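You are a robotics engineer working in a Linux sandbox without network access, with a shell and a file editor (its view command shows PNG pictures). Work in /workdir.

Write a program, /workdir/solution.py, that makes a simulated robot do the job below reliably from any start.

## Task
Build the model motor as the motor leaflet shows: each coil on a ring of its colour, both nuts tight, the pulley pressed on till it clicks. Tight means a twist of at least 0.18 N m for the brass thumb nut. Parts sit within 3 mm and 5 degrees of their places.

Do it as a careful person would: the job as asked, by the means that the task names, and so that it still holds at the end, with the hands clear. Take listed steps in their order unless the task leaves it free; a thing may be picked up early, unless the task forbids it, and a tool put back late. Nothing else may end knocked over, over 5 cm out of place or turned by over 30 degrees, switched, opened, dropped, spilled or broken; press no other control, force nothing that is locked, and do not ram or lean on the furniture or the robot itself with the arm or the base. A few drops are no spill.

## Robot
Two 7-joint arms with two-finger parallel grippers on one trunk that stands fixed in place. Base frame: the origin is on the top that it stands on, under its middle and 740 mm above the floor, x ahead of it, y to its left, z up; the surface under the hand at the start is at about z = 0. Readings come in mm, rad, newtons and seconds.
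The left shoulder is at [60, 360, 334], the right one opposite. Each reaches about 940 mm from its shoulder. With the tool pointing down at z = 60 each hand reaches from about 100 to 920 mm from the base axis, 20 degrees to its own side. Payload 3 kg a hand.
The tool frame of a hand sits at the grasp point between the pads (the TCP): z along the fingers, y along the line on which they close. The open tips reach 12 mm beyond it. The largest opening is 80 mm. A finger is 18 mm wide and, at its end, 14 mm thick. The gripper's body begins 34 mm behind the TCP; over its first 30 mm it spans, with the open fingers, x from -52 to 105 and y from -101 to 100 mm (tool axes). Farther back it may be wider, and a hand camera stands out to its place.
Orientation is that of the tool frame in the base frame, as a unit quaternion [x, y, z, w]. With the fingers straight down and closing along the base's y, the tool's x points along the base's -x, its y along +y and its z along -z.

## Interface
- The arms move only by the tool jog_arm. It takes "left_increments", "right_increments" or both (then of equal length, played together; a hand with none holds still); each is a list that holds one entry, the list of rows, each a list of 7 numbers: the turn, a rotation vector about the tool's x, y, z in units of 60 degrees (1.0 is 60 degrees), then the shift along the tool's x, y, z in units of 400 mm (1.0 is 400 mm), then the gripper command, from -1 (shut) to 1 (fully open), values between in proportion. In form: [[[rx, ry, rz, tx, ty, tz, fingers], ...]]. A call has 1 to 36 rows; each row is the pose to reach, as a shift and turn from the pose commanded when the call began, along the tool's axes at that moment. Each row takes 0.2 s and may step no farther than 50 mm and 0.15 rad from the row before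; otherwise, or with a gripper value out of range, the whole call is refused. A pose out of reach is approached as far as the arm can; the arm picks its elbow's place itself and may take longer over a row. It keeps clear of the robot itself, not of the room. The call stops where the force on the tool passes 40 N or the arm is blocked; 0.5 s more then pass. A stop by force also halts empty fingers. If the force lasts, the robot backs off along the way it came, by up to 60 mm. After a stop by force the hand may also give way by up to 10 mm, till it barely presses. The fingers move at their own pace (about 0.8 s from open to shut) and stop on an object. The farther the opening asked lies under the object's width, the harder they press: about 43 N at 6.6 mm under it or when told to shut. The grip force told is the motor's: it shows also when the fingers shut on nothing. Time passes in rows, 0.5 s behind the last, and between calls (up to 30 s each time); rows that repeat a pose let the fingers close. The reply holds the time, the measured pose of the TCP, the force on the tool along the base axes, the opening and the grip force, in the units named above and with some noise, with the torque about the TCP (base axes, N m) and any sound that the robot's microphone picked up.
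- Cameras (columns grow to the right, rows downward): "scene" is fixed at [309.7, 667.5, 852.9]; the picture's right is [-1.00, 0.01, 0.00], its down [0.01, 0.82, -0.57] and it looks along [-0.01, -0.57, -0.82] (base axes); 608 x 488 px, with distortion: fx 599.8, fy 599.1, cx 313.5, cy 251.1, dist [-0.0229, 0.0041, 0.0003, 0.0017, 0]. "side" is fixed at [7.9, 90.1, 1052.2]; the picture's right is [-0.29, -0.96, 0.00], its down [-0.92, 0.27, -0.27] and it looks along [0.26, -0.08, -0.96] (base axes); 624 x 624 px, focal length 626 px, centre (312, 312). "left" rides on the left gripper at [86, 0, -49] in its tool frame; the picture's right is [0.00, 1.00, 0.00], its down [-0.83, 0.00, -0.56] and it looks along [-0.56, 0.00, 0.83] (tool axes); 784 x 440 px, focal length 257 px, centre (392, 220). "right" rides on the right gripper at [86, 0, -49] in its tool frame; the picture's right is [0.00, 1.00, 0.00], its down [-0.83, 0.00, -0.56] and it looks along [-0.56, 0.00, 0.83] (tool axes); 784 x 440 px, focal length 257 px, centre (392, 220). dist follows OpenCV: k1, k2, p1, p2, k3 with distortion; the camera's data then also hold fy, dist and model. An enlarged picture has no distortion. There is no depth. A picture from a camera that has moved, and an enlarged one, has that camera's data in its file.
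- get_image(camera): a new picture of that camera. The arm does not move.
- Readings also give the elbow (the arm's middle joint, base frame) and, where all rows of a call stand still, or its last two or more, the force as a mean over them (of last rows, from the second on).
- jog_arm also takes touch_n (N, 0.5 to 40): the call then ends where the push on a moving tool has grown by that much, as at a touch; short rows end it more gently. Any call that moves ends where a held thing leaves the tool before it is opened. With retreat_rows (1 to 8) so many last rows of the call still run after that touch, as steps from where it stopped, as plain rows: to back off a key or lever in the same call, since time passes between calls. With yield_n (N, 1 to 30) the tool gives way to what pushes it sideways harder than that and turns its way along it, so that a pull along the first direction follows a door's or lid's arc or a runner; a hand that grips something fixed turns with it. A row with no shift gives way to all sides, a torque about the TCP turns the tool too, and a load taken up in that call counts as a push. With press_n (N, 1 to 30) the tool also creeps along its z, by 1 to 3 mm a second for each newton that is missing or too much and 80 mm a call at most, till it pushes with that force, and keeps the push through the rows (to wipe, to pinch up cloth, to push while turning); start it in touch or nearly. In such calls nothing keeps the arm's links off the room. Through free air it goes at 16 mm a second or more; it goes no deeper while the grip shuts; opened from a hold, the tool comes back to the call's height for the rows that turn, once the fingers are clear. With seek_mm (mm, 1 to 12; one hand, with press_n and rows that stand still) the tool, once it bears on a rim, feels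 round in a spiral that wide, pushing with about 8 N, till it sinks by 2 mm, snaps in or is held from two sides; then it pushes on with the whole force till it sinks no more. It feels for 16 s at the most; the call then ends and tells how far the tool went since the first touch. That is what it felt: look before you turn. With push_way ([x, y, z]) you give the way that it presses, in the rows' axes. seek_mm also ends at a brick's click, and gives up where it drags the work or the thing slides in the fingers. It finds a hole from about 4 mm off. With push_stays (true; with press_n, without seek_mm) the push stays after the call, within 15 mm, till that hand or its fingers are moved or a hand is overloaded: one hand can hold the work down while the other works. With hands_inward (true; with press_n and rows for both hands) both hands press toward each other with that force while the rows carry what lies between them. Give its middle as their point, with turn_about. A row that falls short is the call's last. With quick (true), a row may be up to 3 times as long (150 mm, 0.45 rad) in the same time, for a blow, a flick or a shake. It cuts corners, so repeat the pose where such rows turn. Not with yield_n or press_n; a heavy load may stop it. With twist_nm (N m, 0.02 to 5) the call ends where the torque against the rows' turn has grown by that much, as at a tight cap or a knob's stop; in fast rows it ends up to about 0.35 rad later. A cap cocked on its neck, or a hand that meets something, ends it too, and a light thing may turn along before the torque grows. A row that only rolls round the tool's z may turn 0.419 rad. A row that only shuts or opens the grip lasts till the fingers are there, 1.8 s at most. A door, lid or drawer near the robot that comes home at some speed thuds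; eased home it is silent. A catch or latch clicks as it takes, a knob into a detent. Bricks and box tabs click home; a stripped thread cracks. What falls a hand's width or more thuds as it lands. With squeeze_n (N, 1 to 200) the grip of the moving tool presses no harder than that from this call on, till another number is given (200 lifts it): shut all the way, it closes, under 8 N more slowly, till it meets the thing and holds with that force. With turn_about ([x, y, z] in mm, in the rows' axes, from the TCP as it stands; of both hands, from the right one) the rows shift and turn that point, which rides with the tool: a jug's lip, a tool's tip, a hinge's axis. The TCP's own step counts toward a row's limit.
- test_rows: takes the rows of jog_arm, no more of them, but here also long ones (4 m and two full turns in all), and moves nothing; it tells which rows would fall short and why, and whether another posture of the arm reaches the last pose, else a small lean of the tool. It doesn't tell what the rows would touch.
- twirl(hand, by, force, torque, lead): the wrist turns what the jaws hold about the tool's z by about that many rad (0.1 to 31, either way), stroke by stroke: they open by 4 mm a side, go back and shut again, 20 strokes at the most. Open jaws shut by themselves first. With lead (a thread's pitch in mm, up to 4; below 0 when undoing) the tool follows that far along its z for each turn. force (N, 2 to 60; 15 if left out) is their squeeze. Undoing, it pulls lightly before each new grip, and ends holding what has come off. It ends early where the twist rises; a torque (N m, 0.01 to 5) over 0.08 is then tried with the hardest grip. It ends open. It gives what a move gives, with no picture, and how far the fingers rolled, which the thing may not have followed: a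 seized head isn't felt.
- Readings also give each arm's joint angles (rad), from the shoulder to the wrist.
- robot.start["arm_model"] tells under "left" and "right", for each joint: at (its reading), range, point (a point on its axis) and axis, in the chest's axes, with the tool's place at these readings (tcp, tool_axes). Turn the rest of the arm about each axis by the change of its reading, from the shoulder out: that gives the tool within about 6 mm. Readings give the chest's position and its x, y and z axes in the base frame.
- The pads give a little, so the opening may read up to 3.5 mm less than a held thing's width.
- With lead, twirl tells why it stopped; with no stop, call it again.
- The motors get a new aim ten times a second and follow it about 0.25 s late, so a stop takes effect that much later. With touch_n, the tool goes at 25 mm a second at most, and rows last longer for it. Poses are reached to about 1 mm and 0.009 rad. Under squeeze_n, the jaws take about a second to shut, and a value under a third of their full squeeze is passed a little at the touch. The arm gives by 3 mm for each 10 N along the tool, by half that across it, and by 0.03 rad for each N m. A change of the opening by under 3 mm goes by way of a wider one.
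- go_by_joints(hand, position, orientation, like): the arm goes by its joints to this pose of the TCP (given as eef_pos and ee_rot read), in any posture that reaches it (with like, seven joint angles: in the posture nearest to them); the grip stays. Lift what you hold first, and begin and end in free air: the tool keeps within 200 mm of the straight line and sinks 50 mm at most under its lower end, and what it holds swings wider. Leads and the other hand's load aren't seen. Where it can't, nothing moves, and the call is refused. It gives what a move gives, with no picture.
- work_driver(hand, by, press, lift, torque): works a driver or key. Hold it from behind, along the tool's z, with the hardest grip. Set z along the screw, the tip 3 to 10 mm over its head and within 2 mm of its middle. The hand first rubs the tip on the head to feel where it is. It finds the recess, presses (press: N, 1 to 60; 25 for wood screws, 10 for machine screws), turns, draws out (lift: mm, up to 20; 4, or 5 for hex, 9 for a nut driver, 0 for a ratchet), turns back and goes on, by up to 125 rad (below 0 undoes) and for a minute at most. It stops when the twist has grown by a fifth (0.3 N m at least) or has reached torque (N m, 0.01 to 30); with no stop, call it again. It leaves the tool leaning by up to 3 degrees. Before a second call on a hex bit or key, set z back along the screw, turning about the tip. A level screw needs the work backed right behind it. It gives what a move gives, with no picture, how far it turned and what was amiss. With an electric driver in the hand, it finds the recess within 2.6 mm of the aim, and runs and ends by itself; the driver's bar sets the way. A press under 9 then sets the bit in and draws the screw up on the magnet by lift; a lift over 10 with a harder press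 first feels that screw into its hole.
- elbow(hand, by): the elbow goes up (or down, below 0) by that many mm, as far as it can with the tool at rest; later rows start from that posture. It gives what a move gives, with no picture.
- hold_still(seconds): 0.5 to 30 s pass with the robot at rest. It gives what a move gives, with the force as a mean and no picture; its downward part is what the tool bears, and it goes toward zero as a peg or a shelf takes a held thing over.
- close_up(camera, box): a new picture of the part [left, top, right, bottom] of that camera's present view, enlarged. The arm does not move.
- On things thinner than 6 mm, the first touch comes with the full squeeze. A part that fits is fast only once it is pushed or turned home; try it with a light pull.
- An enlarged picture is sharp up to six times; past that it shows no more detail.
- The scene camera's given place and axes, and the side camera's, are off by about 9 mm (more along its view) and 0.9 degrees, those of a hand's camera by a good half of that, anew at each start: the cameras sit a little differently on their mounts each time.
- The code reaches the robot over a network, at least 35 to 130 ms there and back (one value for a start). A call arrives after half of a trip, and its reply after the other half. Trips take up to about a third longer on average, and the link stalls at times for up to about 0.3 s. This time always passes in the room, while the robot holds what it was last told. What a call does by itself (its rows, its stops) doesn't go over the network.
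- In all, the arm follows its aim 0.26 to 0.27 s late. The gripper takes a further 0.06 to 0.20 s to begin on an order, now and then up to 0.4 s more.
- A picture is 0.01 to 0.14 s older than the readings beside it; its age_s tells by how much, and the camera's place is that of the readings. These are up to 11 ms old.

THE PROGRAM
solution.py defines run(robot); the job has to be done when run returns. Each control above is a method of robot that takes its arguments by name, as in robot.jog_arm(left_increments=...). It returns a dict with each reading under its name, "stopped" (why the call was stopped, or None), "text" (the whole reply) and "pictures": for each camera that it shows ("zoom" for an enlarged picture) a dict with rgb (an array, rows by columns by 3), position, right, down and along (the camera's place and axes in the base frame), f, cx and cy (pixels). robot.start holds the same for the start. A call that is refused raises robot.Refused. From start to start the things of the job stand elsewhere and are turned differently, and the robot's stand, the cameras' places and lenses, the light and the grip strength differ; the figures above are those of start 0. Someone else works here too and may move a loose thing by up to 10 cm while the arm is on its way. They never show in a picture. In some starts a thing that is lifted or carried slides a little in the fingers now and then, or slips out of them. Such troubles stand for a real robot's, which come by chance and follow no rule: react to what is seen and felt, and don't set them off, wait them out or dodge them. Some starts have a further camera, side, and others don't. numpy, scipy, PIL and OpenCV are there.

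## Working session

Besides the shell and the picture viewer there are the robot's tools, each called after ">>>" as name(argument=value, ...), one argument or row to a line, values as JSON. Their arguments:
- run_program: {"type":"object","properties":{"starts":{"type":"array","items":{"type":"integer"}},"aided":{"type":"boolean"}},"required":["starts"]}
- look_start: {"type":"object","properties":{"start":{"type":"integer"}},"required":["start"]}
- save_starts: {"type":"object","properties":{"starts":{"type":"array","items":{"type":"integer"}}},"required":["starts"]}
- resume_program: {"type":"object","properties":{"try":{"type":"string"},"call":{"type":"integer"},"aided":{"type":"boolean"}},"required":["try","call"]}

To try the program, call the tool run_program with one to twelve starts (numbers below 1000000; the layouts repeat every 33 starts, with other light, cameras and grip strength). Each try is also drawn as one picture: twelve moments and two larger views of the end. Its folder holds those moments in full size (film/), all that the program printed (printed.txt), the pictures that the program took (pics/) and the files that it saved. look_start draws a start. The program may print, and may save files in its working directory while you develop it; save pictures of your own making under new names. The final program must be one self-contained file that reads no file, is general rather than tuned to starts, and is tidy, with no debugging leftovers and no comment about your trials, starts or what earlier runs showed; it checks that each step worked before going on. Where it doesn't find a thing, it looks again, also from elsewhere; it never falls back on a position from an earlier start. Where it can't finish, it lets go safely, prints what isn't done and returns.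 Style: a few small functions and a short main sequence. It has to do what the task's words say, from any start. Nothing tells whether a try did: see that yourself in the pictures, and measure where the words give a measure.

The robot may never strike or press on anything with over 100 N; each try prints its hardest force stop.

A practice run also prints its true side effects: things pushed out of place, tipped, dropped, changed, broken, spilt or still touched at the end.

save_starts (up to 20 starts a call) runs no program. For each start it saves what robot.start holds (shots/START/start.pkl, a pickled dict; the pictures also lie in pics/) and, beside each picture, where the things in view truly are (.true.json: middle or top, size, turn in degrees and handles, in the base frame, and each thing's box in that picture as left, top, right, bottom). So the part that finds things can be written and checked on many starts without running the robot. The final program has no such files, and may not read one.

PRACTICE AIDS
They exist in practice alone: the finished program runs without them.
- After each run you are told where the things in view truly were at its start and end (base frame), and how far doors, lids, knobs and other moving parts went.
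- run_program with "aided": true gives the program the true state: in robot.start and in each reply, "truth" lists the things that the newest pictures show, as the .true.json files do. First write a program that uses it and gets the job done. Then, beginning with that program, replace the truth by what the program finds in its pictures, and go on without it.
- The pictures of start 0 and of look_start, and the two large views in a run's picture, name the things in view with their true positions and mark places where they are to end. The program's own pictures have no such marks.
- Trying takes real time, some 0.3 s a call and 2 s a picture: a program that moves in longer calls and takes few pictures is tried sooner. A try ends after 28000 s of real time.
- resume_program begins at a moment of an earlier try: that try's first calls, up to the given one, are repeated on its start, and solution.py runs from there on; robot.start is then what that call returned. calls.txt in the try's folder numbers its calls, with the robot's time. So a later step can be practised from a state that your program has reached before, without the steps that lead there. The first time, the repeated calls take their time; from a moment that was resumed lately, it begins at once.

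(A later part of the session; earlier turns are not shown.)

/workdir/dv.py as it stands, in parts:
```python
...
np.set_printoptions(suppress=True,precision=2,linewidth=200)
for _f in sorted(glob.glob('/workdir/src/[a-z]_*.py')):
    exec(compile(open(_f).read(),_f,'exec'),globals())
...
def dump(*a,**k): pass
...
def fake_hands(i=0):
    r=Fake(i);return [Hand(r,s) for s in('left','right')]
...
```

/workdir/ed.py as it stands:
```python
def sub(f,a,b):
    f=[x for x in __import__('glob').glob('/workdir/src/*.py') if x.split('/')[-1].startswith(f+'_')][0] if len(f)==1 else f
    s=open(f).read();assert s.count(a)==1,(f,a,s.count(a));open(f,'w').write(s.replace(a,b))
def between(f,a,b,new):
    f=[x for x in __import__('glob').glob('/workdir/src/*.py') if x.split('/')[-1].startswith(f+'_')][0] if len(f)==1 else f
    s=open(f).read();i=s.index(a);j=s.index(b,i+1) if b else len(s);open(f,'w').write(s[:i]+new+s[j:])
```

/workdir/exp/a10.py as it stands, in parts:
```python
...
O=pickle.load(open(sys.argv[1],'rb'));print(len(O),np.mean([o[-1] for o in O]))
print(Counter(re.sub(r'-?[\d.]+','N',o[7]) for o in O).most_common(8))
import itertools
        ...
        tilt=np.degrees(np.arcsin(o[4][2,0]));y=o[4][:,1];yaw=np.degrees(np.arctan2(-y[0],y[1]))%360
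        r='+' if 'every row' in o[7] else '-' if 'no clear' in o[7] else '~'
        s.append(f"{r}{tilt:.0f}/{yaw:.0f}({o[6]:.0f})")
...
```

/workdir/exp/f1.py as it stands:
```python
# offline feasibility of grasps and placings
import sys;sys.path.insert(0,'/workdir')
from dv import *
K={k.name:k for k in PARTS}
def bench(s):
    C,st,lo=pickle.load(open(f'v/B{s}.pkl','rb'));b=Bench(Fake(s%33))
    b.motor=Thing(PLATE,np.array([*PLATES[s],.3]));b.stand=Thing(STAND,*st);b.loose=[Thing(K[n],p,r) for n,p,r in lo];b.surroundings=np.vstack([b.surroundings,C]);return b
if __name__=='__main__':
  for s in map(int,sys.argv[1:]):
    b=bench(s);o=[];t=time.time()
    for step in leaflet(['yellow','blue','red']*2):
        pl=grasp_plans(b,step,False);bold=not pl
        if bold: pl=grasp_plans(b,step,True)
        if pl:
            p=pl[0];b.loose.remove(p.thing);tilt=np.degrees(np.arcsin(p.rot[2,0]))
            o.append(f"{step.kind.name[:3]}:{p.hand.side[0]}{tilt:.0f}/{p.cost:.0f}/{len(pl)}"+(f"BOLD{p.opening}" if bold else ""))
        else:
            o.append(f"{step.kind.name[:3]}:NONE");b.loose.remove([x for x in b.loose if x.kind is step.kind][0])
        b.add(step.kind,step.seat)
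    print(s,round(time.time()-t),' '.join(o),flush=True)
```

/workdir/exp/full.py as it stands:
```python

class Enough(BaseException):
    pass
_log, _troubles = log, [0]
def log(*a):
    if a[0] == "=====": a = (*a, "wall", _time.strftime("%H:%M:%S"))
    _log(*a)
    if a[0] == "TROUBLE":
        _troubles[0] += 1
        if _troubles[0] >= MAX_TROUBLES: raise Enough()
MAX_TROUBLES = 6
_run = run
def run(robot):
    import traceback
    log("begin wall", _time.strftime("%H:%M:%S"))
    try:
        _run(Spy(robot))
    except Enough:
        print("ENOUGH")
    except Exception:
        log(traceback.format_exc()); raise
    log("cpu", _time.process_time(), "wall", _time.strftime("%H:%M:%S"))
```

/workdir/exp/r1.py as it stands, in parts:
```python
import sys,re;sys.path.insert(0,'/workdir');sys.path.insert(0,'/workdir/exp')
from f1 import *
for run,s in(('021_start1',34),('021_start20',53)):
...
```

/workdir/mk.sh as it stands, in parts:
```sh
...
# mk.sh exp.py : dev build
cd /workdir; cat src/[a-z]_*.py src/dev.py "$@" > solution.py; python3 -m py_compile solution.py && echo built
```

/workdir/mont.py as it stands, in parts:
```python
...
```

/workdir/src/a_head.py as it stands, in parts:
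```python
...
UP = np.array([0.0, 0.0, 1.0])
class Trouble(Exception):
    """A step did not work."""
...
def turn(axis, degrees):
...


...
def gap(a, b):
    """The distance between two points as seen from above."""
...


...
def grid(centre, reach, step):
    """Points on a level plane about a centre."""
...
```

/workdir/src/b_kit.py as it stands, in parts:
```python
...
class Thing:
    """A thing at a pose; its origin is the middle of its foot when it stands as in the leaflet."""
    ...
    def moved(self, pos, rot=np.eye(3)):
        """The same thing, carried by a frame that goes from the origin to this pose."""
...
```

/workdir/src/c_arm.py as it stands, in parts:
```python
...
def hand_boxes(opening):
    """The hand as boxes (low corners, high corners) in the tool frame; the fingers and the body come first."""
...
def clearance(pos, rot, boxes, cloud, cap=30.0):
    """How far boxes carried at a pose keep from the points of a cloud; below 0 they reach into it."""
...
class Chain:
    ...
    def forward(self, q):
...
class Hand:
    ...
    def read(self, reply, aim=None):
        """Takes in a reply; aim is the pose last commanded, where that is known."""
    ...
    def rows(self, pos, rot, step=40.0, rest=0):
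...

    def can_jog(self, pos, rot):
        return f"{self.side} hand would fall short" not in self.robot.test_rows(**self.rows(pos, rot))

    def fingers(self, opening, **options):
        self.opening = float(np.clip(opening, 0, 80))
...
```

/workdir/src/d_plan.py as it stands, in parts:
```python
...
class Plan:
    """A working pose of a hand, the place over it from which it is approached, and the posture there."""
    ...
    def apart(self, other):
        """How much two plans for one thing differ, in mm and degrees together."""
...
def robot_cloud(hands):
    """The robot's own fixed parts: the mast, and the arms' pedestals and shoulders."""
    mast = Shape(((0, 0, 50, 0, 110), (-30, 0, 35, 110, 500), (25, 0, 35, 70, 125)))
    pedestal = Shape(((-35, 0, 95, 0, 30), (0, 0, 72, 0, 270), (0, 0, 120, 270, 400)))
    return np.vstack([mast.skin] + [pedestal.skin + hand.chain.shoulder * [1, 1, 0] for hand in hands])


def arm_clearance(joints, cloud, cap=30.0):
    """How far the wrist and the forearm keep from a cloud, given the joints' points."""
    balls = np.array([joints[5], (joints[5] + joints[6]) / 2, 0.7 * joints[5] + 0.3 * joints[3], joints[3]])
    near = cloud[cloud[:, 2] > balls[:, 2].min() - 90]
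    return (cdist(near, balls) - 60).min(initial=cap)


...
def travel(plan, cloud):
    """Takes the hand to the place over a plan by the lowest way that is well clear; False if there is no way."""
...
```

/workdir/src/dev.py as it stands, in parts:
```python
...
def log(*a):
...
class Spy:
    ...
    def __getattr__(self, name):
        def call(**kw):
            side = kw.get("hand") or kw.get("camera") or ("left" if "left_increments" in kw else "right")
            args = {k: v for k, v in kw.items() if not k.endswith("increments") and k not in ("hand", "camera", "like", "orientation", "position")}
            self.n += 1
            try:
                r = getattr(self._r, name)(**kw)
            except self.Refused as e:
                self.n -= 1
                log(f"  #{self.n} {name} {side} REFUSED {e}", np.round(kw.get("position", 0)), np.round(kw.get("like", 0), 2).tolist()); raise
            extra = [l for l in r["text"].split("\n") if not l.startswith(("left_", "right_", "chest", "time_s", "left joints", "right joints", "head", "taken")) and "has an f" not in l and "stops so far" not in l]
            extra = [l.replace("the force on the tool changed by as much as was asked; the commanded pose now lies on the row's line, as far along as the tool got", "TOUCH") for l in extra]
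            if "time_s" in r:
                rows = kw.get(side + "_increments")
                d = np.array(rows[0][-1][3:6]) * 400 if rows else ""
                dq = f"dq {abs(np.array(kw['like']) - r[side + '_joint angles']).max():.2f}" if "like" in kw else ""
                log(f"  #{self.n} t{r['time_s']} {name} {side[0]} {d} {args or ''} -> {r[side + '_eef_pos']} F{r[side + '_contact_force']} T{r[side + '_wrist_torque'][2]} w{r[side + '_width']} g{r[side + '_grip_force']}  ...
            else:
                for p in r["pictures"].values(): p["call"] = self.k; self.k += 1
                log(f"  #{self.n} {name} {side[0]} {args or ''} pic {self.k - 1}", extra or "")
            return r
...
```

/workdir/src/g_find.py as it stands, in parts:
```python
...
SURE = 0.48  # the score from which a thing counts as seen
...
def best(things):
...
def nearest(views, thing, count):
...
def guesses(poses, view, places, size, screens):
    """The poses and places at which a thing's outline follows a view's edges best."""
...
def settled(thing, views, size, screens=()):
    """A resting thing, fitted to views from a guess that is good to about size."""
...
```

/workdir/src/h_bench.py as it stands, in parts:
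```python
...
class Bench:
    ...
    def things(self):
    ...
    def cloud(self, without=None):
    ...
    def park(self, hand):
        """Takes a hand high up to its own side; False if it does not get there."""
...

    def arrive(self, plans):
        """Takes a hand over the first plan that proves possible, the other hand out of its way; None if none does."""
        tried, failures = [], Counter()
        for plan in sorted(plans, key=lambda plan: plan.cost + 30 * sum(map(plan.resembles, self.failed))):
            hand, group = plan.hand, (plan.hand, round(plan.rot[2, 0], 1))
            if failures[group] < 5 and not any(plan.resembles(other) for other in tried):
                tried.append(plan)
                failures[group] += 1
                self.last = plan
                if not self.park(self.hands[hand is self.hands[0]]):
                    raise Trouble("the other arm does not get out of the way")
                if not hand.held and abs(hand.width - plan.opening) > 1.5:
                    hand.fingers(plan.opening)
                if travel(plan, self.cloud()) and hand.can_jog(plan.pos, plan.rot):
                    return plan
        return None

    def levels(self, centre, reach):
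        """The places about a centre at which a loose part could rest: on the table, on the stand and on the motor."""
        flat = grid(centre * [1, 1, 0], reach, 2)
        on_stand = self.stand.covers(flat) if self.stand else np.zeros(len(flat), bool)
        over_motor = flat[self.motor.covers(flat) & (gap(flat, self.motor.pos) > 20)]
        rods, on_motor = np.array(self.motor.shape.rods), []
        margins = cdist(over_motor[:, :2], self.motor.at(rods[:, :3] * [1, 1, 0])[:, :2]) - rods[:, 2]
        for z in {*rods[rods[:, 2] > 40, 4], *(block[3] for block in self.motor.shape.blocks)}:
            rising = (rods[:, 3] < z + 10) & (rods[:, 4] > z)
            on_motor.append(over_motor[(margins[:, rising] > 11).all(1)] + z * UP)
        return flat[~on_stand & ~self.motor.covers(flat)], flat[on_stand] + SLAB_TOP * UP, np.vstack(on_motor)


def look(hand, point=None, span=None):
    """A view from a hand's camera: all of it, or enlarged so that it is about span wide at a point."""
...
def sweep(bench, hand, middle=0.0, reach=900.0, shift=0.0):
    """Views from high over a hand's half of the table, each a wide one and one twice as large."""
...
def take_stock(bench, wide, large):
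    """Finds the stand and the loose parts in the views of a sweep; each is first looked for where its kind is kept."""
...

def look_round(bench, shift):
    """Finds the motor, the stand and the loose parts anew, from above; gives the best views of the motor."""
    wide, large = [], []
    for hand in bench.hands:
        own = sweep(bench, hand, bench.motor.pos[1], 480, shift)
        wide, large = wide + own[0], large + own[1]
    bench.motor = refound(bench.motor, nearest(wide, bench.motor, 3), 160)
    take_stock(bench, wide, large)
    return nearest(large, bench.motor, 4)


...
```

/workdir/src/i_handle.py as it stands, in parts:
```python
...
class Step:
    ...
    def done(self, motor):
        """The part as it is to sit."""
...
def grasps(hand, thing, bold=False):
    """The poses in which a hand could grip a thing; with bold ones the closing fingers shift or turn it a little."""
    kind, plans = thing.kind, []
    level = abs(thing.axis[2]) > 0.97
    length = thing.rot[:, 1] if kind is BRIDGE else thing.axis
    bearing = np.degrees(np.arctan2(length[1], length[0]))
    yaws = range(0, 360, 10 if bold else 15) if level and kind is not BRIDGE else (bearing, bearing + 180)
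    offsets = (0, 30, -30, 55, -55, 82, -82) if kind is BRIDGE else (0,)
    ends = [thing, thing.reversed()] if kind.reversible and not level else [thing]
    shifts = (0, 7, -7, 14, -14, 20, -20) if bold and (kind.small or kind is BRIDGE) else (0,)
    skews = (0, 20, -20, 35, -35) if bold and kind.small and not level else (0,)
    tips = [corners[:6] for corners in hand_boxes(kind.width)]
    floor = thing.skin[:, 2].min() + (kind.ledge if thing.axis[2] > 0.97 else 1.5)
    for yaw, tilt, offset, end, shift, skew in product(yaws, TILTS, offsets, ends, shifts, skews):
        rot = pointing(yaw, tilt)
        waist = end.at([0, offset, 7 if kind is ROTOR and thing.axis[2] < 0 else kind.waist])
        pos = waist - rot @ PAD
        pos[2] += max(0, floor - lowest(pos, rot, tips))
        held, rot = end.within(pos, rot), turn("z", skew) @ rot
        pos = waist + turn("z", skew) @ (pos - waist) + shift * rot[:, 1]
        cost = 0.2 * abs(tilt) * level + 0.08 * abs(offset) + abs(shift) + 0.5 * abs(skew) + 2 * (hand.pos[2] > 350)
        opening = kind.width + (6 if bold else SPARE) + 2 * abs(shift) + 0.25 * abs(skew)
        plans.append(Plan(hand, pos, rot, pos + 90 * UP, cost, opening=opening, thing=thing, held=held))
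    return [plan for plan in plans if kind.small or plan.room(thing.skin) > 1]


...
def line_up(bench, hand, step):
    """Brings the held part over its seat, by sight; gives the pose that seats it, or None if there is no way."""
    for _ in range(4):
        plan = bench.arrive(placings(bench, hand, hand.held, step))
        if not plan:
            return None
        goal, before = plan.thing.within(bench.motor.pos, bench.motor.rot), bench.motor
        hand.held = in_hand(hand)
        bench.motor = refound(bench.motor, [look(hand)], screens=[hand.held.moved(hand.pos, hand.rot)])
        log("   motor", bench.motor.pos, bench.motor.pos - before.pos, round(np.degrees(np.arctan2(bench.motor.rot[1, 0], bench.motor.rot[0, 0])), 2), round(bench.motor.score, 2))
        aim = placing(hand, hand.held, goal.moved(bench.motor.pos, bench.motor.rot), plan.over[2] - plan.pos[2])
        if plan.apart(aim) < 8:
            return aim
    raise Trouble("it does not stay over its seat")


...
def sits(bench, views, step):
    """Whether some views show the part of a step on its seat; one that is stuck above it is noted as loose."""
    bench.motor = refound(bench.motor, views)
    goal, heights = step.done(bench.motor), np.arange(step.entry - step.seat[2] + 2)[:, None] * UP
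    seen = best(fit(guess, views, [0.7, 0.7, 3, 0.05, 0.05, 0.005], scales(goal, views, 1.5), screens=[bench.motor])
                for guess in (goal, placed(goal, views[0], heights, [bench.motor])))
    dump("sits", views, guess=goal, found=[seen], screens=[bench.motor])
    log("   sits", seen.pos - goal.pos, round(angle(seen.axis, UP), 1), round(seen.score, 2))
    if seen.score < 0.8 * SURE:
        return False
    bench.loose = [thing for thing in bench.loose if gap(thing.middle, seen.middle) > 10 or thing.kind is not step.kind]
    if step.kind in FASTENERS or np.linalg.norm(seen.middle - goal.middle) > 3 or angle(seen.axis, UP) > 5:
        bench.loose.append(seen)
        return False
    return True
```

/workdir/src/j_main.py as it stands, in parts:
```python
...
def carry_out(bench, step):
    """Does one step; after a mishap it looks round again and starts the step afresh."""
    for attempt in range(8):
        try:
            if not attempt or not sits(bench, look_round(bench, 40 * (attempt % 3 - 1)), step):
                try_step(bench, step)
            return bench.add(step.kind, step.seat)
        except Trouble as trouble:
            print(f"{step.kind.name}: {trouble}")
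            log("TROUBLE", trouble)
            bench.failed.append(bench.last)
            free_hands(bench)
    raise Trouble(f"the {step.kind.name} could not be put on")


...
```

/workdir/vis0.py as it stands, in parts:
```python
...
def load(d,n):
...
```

```bash
cd /workdir; cat > exp/a11.py <<'E'
import sys,re;sys.path.insert(0,'/workdir')
from dv import *
O=[o for s in(0,1,8) for o in pickle.load(open(f'runs/024_start{s}/out.pkl','rb'))];H={h.side:h for h in fake_hands()}
ok=np.array(['no clear' not in o[5] for o in O]);print(len(O),ok.mean())
print(Counter(re.sub(r'-?[\d.]+','N',o[5]).split(';')[-1][:60] for o in O).most_common(5))
# features: distance of the hand / wrist / forearm to axes
def axis(x,y,a,b): return np.c_[np.full(30,x),np.full(30,y),np.linspace(a,b,30)]
F=[];B=hand_boxes(34.)
for side,pos,rot,q,cost,txt in O:
    h=H[side];J=h.chain.forward(q[None])[2][0];s=np.sign(h.chain.shoulder[1]);f={}
    balls=np.array([J[5],(J[5]+J[6])/2,.7*J[5]+.3*J[3],J[3]])
    tool=pos-rot[:,2]*np.array([[150],[215]])
    for n,A in dict(own=axis(60,360*s,0,260),ownS=axis(60,360*s,333,334),oth=axis(60,-360*s,0,260),othS=axis(60,-360*s,333,334),mast=axis(0,0,0,110),mastU=axis(-30,0,110,600)).items():
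        f['h'+n]=clearance(pos,rot,B,A,400);f['w'+n]=cdist(A,balls[:3]).min();f['t'+n]=cdist(A,tool).min()
    F.append(f)
K=list(F[0]);X=np.array([[f[k] for k in K] for f in F]);pickle.dump((K,X,ok),open('v/self.pkl','wb'))
th=np.zeros(len(K))
for it in range(6):
    for j in range(len(K)):
        def err(t):
            th2=th.copy();th2[j]=t;p=(X>th2).all(1);return (p&~ok).sum()+1.5*(~p&ok).sum()
        c=np.arange(0,260,2);e=np.array([err(t) for t in c]);th[j]=c[np.nonzero(e==e.min())[0][0]] if e.min()<e[0]-1 else 0
p=(X>th).all(1);print(dict(zip(K,th.tolist())));print('pred ok but not',(p&~ok).sum(),'pred bad but ok',(~p&ok).sum(),'bad',(~ok).sum())
print({k:np.sort(X[ok,j])[[0,2,6]].round().tolist() for j,k in enumerate(K)})
C=robot_cloud(list(H.values()));m=np.array([min(clearance(o[1],o[2],B,C,100),arm_clearance(H[o[0]].chain.forward(o[3][None])[2][0],C,100)) for o in O])
for a in range(-30,70,10): k=(m>=a)&(m<a+10);print(a,k.sum(),ok[k].mean().round(2) if k.any() else '',end=' | ')
for i in np.nonzero(p&~ok)[0][:14]: o=O[i];print('\n',o[0],o[1].round(),round(np.degrees(np.arcsin(o[2][2,0]))),o[3].round(1),round(o[4]),end='')
E
python3 exp/a11.py
```

```text
990 0.8393939393939394
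[(' another posture of the arm reaches the last pose)', 656), ('every row is in reach', 175), (' it does with the tool turned by [N, N, N] rad about the bas', 143), (' no clear posture reaches the last pose from here)', 16)]
{'hown': 92.0, 'wown': 0.0, 'town': 0.0, 'hownS': 0.0, 'wownS': 0.0, 'townS': 0.0, 'hoth': 98.0, 'woth': 0.0, 'toth': 0.0, 'hothS': 0.0, 'wothS': 220.0, 'tothS': 0.0, 'hmast': 0.0, 'wmast': 0.0, 'tmast': 0.0, 'hmastU': 32.0, 'wmastU': 0.0, 'tmastU': 0.0}
pred ok but not 32 pred bad but ok 19 bad 159
{'hown': [75.0, 90.0, 95.0], 'wown': [173.0, 182.0, 190.0], 'town': [136.0, 149.0, 165.0], 'hownS': [114.0, 128.0, 140.0], 'wownS': [185.0, 185.0, 185.0], 'townS': [164.0, 181.0, 187.0], 'hoth': [64.0, 71.0, 89.0], 'woth': [182.0, 187.0, 191.0], 'toth': [135.0, 143.0, 156.0], 'hothS': [106.0, 121.0, 127.0], 'wothS': [206.0, 216.0, 222.0], 'tothS': [152.0, 160.0, 169.0], 'hmast': [32.0, 34.0, 37.0], 'wmast': [108.0, 129.0, 140.0], 'tmast': [113.0, 129.0, 142.0], 'hmastU': [33.0, 33.0, 35.0], 'wmastU': [16.0, 47.0, 55.0], 'tmastU': [59.0, 79.0, 81.0]}
-30 17 0.53 | -20 28 0.61 | -10 97 0.76 | 0 182 0.73 | 10 144 0.78 | 20 122 0.89 | 30 90 0.97 | 40 74 0.97 | 50 52 0.92 | 60 44 1.0 | 
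 right [346. 398. 105.] -15 [ 1.2  1.  -0.   1.2 -0.1  0.7  0.5] 1
 left [ 272. -467.  200.] -30 [ 1.1  1.1  0.3  0.9  0.1  0.8 -1. ] 2
 right [ 129. -183.   60.] 30 [ 0.3 -1.1  1.9  3.   1.2  1.1 -1.3] 12
 right [308. 399. 105.] 0 [ 1.3  1.2 -0.1  0.8  0.1  1.2 -1.4] 1
 right [331. 310.  60.] 48 [ 1.9  1.1 -0.8  1.9 -0.3 -0.2 -1.9] 4
 left [  -3. -219.  105.] 48 [ 1.9  0.6 -0.   2.  -1.   1.  -0.7] 3
 left [  39. -206.  150.] 48 [ 1.7  0.3 -0.1  2.3 -2.2  0.3 -0.6] 6
 right [346. 437. 105.] 15 [ 1.2  1.3  0.1  0.7 -0.2  0.9 -2.6] 2
 right [203. 379. 105.] -30 [ 1.   1.   0.4  1.3  0.2  0.9 -1.7] 2
 right [293. 363. 200.] 0 [ 1.2  0.8  0.1  1.2 -0.1  1.2 -0.4] 1
 right [354. 366. 105.] 48 [ 1.9  1.1 -0.8  1.5 -0.2  0.4 -1.7] 3
 right [210. 358. 105.] 48 [1.2 0.8 0.1 1.6 1.3 0.7 1.1] 4
 right [151. 178. 105.] 48 [ 1.3  0.3  0.1  2.3 -2.5  0.4 -0.4] 8
 right [  98. -164.   15.] 48 [ 1.5  0.4  0.1  2.7 -0.4  0.9  0. ] 3
```

```bash
cd /workdir; python3 - <<'E'
from ed import *
sub('d','(0, 0, 72, 0, 270)','(0, 0, 88, 0, 270)')
sub('d','''    """How far the wrist and the forearm keep from a cloud, given the joints' points."""''','''    """How far the wrist and the forearm keep from a cloud and from the other arm, given the joints' points."""''')
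sub('d','''    return (cdist(near, balls) - 60).min(initial=cap)''','''    return min((cdist(near, balls) - 60).min(initial=cap), cdist(balls, joints[:1] * [1, -1, 1]).min() - 210)''')
sub('c','''    def can_jog(self, pos, rot):''','''    def may_reach(self, pos, rot):
        return "no clear posture" not in str(self.robot.test_rows(**self.rows(pos, rot)))

    def can_jog(self, pos, rot):''')
sub('c','''not in self.robot.test_rows(**self.rows(pos, rot))

    def fingers''','''not in str(self.robot.test_rows(**self.rows(pos, rot)))

    def fingers''')
between('h','    def arrive(','    def levels(','''    def arrive(self, plans):
        """Takes a hand over the first plan that proves possible, the other hand out of its way; None if none does."""
        tried, failures = [], Counter()
        for plan in sorted(plans, key=lambda plan: plan.cost + 30 * sum(map(plan.resembles, self.failed))):
            hand, group = plan.hand, (plan.hand, round(plan.rot[2, 0], 1))
            if failures[group] >= 6 or any(map(plan.resembles, tried)):
                continue
            tried.append(plan)
            failures[group] += 1
            self.last = plan
            if not self.park(self.hands[hand is self.hands[0]]):
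                raise Trouble("the other arm does not get out of the way")
            if plan.q is not None and gap(plan.over, self.robot_points).min() < 330 and not hand.may_reach(plan.over, plan.rot):
                continue
            if not hand.held and abs(hand.width - plan.opening) > 1.5:
                hand.fingers(plan.opening)
            if travel(plan, self.cloud()) and hand.can_jog(plan.pos, plan.rot):
                return plan
        return None

''')
sub('h','''            if plan.q is not None and gap(plan.over, self.robot_points).min() < 330 and not hand.may_reach(plan.over, plan.rot):
''','''            if not hand.may_reach(plan.over, plan.rot):
''')
sub('i','plans.append(Plan(hand, pos, rot, pos + 90 * UP, cost, opening=opening, thing=thing, held=held))','plans.append(Plan(hand, pos, rot, pos + (50 if bold else 90) * UP, cost, opening=opening, thing=thing, held=held))')
between('h','def look_round(','','''def look_round(bench, shift, screens):
    """Finds the motor, the stand and the loose parts anew, from above; gives the best views of the motor."""
    wide, large = [], []
    for hand in bench.hands:
        own = sweep(bench, hand, bench.motor.pos[1], 480, shift)
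        wide, large = wide + own[0], large + own[1]
    bench.motor = refound(bench.motor, nearest(wide, bench.motor, 3), screens, 160)
    take_stock(bench, wide, large)
    return nearest(large, bench.motor, 4)


def refound(motor, views, screens, reach=24):
    """The motor as some views show it: about where it was, or else pushed aside by up to reach."""
    found = best(settled(motor, views, size, screens) for size in (1.5, 4.0))
    if found.score < SURE + 0.1:
        poses = [Thing(motor.kind, np.zeros(3), turn("z", yaw) @ motor.rot) for yaw in np.linspace(-reach, reach, 17) / 4]
        for guess in apart(guesses(poses, views[0], grid(motor.pos, reach, 4), 4.0, screens), 10)[:4]:
            other = settled(guess, views, 4.0, screens)
            found = other if other.score > max(found.score + 0.05, 0.8 * SURE) else found
    dump("motor", views, guess=motor, found=[found], screens=list(screens))
    return found
''')
sub('i','''        bench.motor = refound(bench.motor, [look(hand)], screens=[hand.held.moved(hand.pos, hand.rot)])
''','''        bench.motor = refound(bench.motor, [look(hand)], [hand.held.moved(hand.pos, hand.rot)])
        if bench.motor.score < 0.8 * SURE:
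            raise Trouble("the base plate is not where it was")
''')
sub('i','''    bench.motor = refound(bench.motor, views)
''','''    bench.motor = refound(bench.motor, views, [step.done(bench.motor)])
''')
sub('j','''            if not attempt or not sits(bench, look_round(bench, 40 * (attempt % 3 - 1)), step):
''','''            views = attempt and look_round(bench, 40 * (attempt % 3 - 1), [step.done(bench.motor)])
            if not (views and sits(bench, views, step)):
''')
s=open('exp/full.py').read()
s=s.replace('_run = run\n','''_survey = survey
def survey(bench):
    rings = _survey(bench)
    _pickle.dump((bench.surroundings, (bench.motor.pos, bench.motor.rot), (bench.stand.pos, bench.stand.rot), [(f.kind.name, f.pos, f.rot) for f in bench.loose]), open("bench.pkl", "wb"))
    log("survey", len(bench.loose), [(t.kind.name, round(t.score, 2)) for t in bench.things() if t.score < 0.56], [h.mount[:3] for h in bench.hands])
    return rings
_run = run
''')
open('exp/full.py','w').write(s)
s=open('src/dev.py').read()
s=s.replace('''            if "time_s" in r:''','''            if name == "test_rows":
                if "every row" not in r["text"]: log(f"  #{self.n} test {side[0]}", "NO CLEAR" if "no clear" in r["text"] else "other posture", len(kw[side + "_increments"][0]))
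            elif "time_s" in r:''')
s=s.replace('''            extra = [l for''','''            if isinstance(r, str): log("STR", r); return r
            extra = [l for''')
open('src/dev.py','w').write(s)
E
grep -c 'pic' runs/023_start0/log.txt; grep -n 'test_rows' runs/022_start100/log.txt | head -2; grep -n "def __contains__\|class .*dict" -r src | head; python3 exp/r1.py
```

```text
0
7:  #6 test_rows l  pic -1 ['every row is in reach']
11:  #10 test_rows l  pic 1 ['every row is in reach']
right [339.  66. 337.] [251. 367. 116.] 14/2 16/3 -3/3 16/3 -9/3 16/3 -16/3 16/3 -15/3 16/3 8/3 12/3 0.5
right [339.  66. 337.] [249. 368. 113.] -11/2 7/4 -13/2 2/4 -21/2 -1/4 -21/2 -6/4 -20/3 -11/3 -13/3 -10/3 0.6
right [339.  66. 337.] [247. 370. 116.] -11/2 4/4 -19/2 -2/4 -19/2 -9/4 -21/2 -12/4 -21/3 -11/3 -14/3 -12/3 1.1
right [339.  66. 337.] [256. 368. 116.] -18/2 6/4 -20/3 5/4 -19/2 1/4 -19/2 -1/4 -20/3 -10/2 -19/3 -17/3 1.2
left [153. 749. 379.] [ 267. -301.  162.] 25/4 26/6 25/4 26/6 5/5 19/6 -10/5 12/6 -11/6 5/6 -9/7 1/7 1.0
right [ 149. -750.  379.] [ 298. -326.  115.] 8/5 8/5 8/5 8/5 8/5 8/5 8/5 8/5 8/5 8/5 13/6 13/6 0.9
right [ 149. -750.  379.] [ 292. -326.  114.] 4/5 5/6 9/6 5/6 4/5 4/5 4/5 4/5 4/5 4/5 2/6 2/6 1.2
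left [149. 747. 378.] [ 293. -329.  118.] 18/5 14/6 2/6 14/6 3/6 12/6 3/6 18/5 3/6 18/5 18/6 18/6 1.0
left [149. 747. 378.] [ 295. -326.  111.] 30/5 30/6 23/6 30/6 14/6 30/5 15/6 30/5 30/5 30/5 30/6 30/6 1.0
left [149. 747. 378.] [ 298. -324.  111.] 25/5 30/6 11/6 30/6 9/6 26/6 9/6 25/5 25/5 25/5 24/6 24/6 1.2
left [149. 747. 378.] [ 293. -328.  118.] 25/4 30/5 7/5 30/5 4/5 28/5 4/5 19/5 6/5 17/5 6/6 14/6 0.8
right [337.  66.  89.] [207. 408. 118.] -7/1 23/4 2/3 26/4 3/3 26/4 -13/3 25/4 -18/3 24/4 -17/3 7/3 0.5
right [339.  70. 154.] [203. 409. 117.] 8/3 11/4 1/4 11/4 -3/5 10/4 -3/5 9/4 3/4 7/4 1/4 5/4 1.0
right [338.  69. 153.] [198. 404. 121.] -0/1 4/2 -5/2 4/2 -11/3 1/2 -15/3 -0/2 -17/3 -1/2 -14/4 -13/3 0.7
right [ 149. -748.  378.] [346. 357. 103.] 18/6 -8/7 11/7 12/7 13/7 18/6 18/6 18/6 18/6 18/6 15/7 15/7 1.3
```

```bash
cd /workdir && ls && cat mk.sh && wc -l src/*.py && cat exp/full.py exp/quick.py && cat src/dev.py
```

```text
__pycache__
dv.py
ed.py
exp
lg.sh
mk.sh
mont.py
pics
runs
shots
solution.py
src
start0
truth.py
v
vis0.py
#!/bin/bash
# mk.sh exp.py : dev build
cd /workdir; cat src/[a-z]_*.py src/dev.py "$@" > solution.py; python3 -m py_compile solution.py && echo built
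   71 src/a_head.py
  151 src/b_kit.py
  163 src/c_arm.py
  129 src/d_plan.py
   46 src/dev.py
  183 src/e_see.py
   75 src/f_map.py
  150 src/g_find.py
  197 src/h_bench.py
  304 src/i_handle.py
   68 src/j_main.py
 1537 total

class Enough(BaseException):
    pass
_log, _troubles = log, [0]
def log(*a):
    if a[0] == "=====": a = (*a, "wall", _time.strftime("%H:%M:%S"))
    _log(*a)
    if a[0] == "TROUBLE":
        _troubles[0] += 1
        if _troubles[0] >= MAX_TROUBLES: raise Enough()
MAX_TROUBLES = 6
_survey = survey
def survey(bench):
    rings = _survey(bench)
    _pickle.dump((bench.surroundings, (bench.motor.pos, bench.motor.rot), (bench.stand.pos, bench.stand.rot), [(f.kind.name, f.pos, f.rot) for f in bench.loose]), open("bench.pkl", "wb"))
    log("survey", len(bench.loose), [(t.kind.name, round(t.score, 2)) for t in bench.things() if t.score < 0.56], [h.mount[:3] for h in bench.hands])
    return rings
_run = run
def run(robot):
    import traceback
    log("begin wall", _time.strftime("%H:%M:%S"))
    try:
        _run(Spy(robot))
    except Enough:
        print("ENOUGH")
    except Exception:
        log(traceback.format_exc()); raise
    log("cpu", _time.process_time(), "wall", _time.strftime("%H:%M:%S"))

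def _quick(hand, aim):
    hand.jog(aim.pos, aim.rot, step=5, touch_n=4)
    log("   depth", hand.pos - aim.pos)
    if hand.pos[2] > aim.pos[2] + 9.5:
        return False
    hand.held = None
    hand.read(hand.robot.twirl(hand=hand.side, by=5, force=15, torque=0.3, lead=1.0))
    hand.opening = hand.width
    return True
FASTENERS[NUT] = _quick

# ---- development only
import time as _time
_LOG = open("log.txt", "w")
np.set_printoptions(suppress=True, precision=1, linewidth=200)
def log(*a):
    print(*a, file=_LOG, flush=True)
class Spy:
    def __init__(self, robot):
        self._r = robot; self.start = robot.start; self.Refused = robot.Refused; self.n = 0; self.k = 0; self.t = 0
    def __getattr__(self, name):
        def call(**kw):
            side = kw.get("hand") or kw.get("camera") or ("left" if "left_increments" in kw else "right")
            args = {k: v for k, v in kw.items() if not k.endswith("increments") and k not in ("hand", "camera", "like", "orientation", "position")}
            self.n += 1
            try:
                r = getattr(self._r, name)(**kw)
            except self.Refused as e:
                self.n -= 1
                log(f"  #{self.n} {name} {side} REFUSED {e}", np.round(kw.get("position", 0)), np.round(kw.get("like", 0), 2).tolist()); raise
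            if isinstance(r, str): log("STR", r); return r
            extra = [l for l in r["text"].split("\n") if not l.startswith(("left_", "right_", "chest", "time_s", "left joints", "right joints", "head", "taken")) and "has an f" not in l and "stops so far" not in l]
            extra = [l.replace("the force on the tool changed by as much as was asked; the commanded pose now lies on the row's line, as far along as the tool got", "TOUCH") for l in extra]
            if name == "test_rows":
                if "every row" not in r["text"]: log(f"  #{self.n} test {side[0]}", "NO CLEAR" if "no clear" in r["text"] else "other posture", len(kw[side + "_increments"][0]))
            elif "time_s" in r:
                rows = kw.get(side + "_increments")
                d = np.array(rows[0][-1][3:6]) * 400 if rows else ""
                dq = f"dq {abs(np.array(kw['like']) - r[side + '_joint angles']).max():.2f}" if "like" in kw else ""
                log(f"  #{self.n} t{r['time_s']} {name} {side[0]} {d} {args or ''} -> {r[side + '_eef_pos']} F{r[side + '_contact_force']} T{r[side + '_wrist_torque'][2]} w{r[side + '_width']} g{r[side + '_grip_force']} {dq}", extra or "")
            else:
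                for p in r["pictures"].values(): p["call"] = self.k; self.k += 1
                log(f"  #{self.n} {name} {side[0]} {args or ''} pic {self.k - 1}", extra or "")
            return r
        return call
import pickle as _pickle
_DUMPS = []
def dump(tag, views, **things):
    def plain(x):
        return [plain(y) for y in x] if isinstance(x, (list, tuple)) else (x.kind.name, x.pos, x.rot, x.score, (x.shape.rods, x.shape.blocks, x.shape.circles))
    _DUMPS.append((tag, [dict(call=v.call, place=v.place, tool=v.tool, width=v.width, mount=v.hand.mount.copy(), white=v.hand.white, side=v.hand.side) for v in views], {k: plain(t) for k, t in things.items()}))
    _pickle.dump(_DUMPS, open("dumps.pkl", "wb"))
_init = View.__init__
def _spy_init(self, picture, hand):
    _init(self, picture, hand); self.call = picture.get("call"); self.width = hand.width
View.__init__ = _spy_init
```

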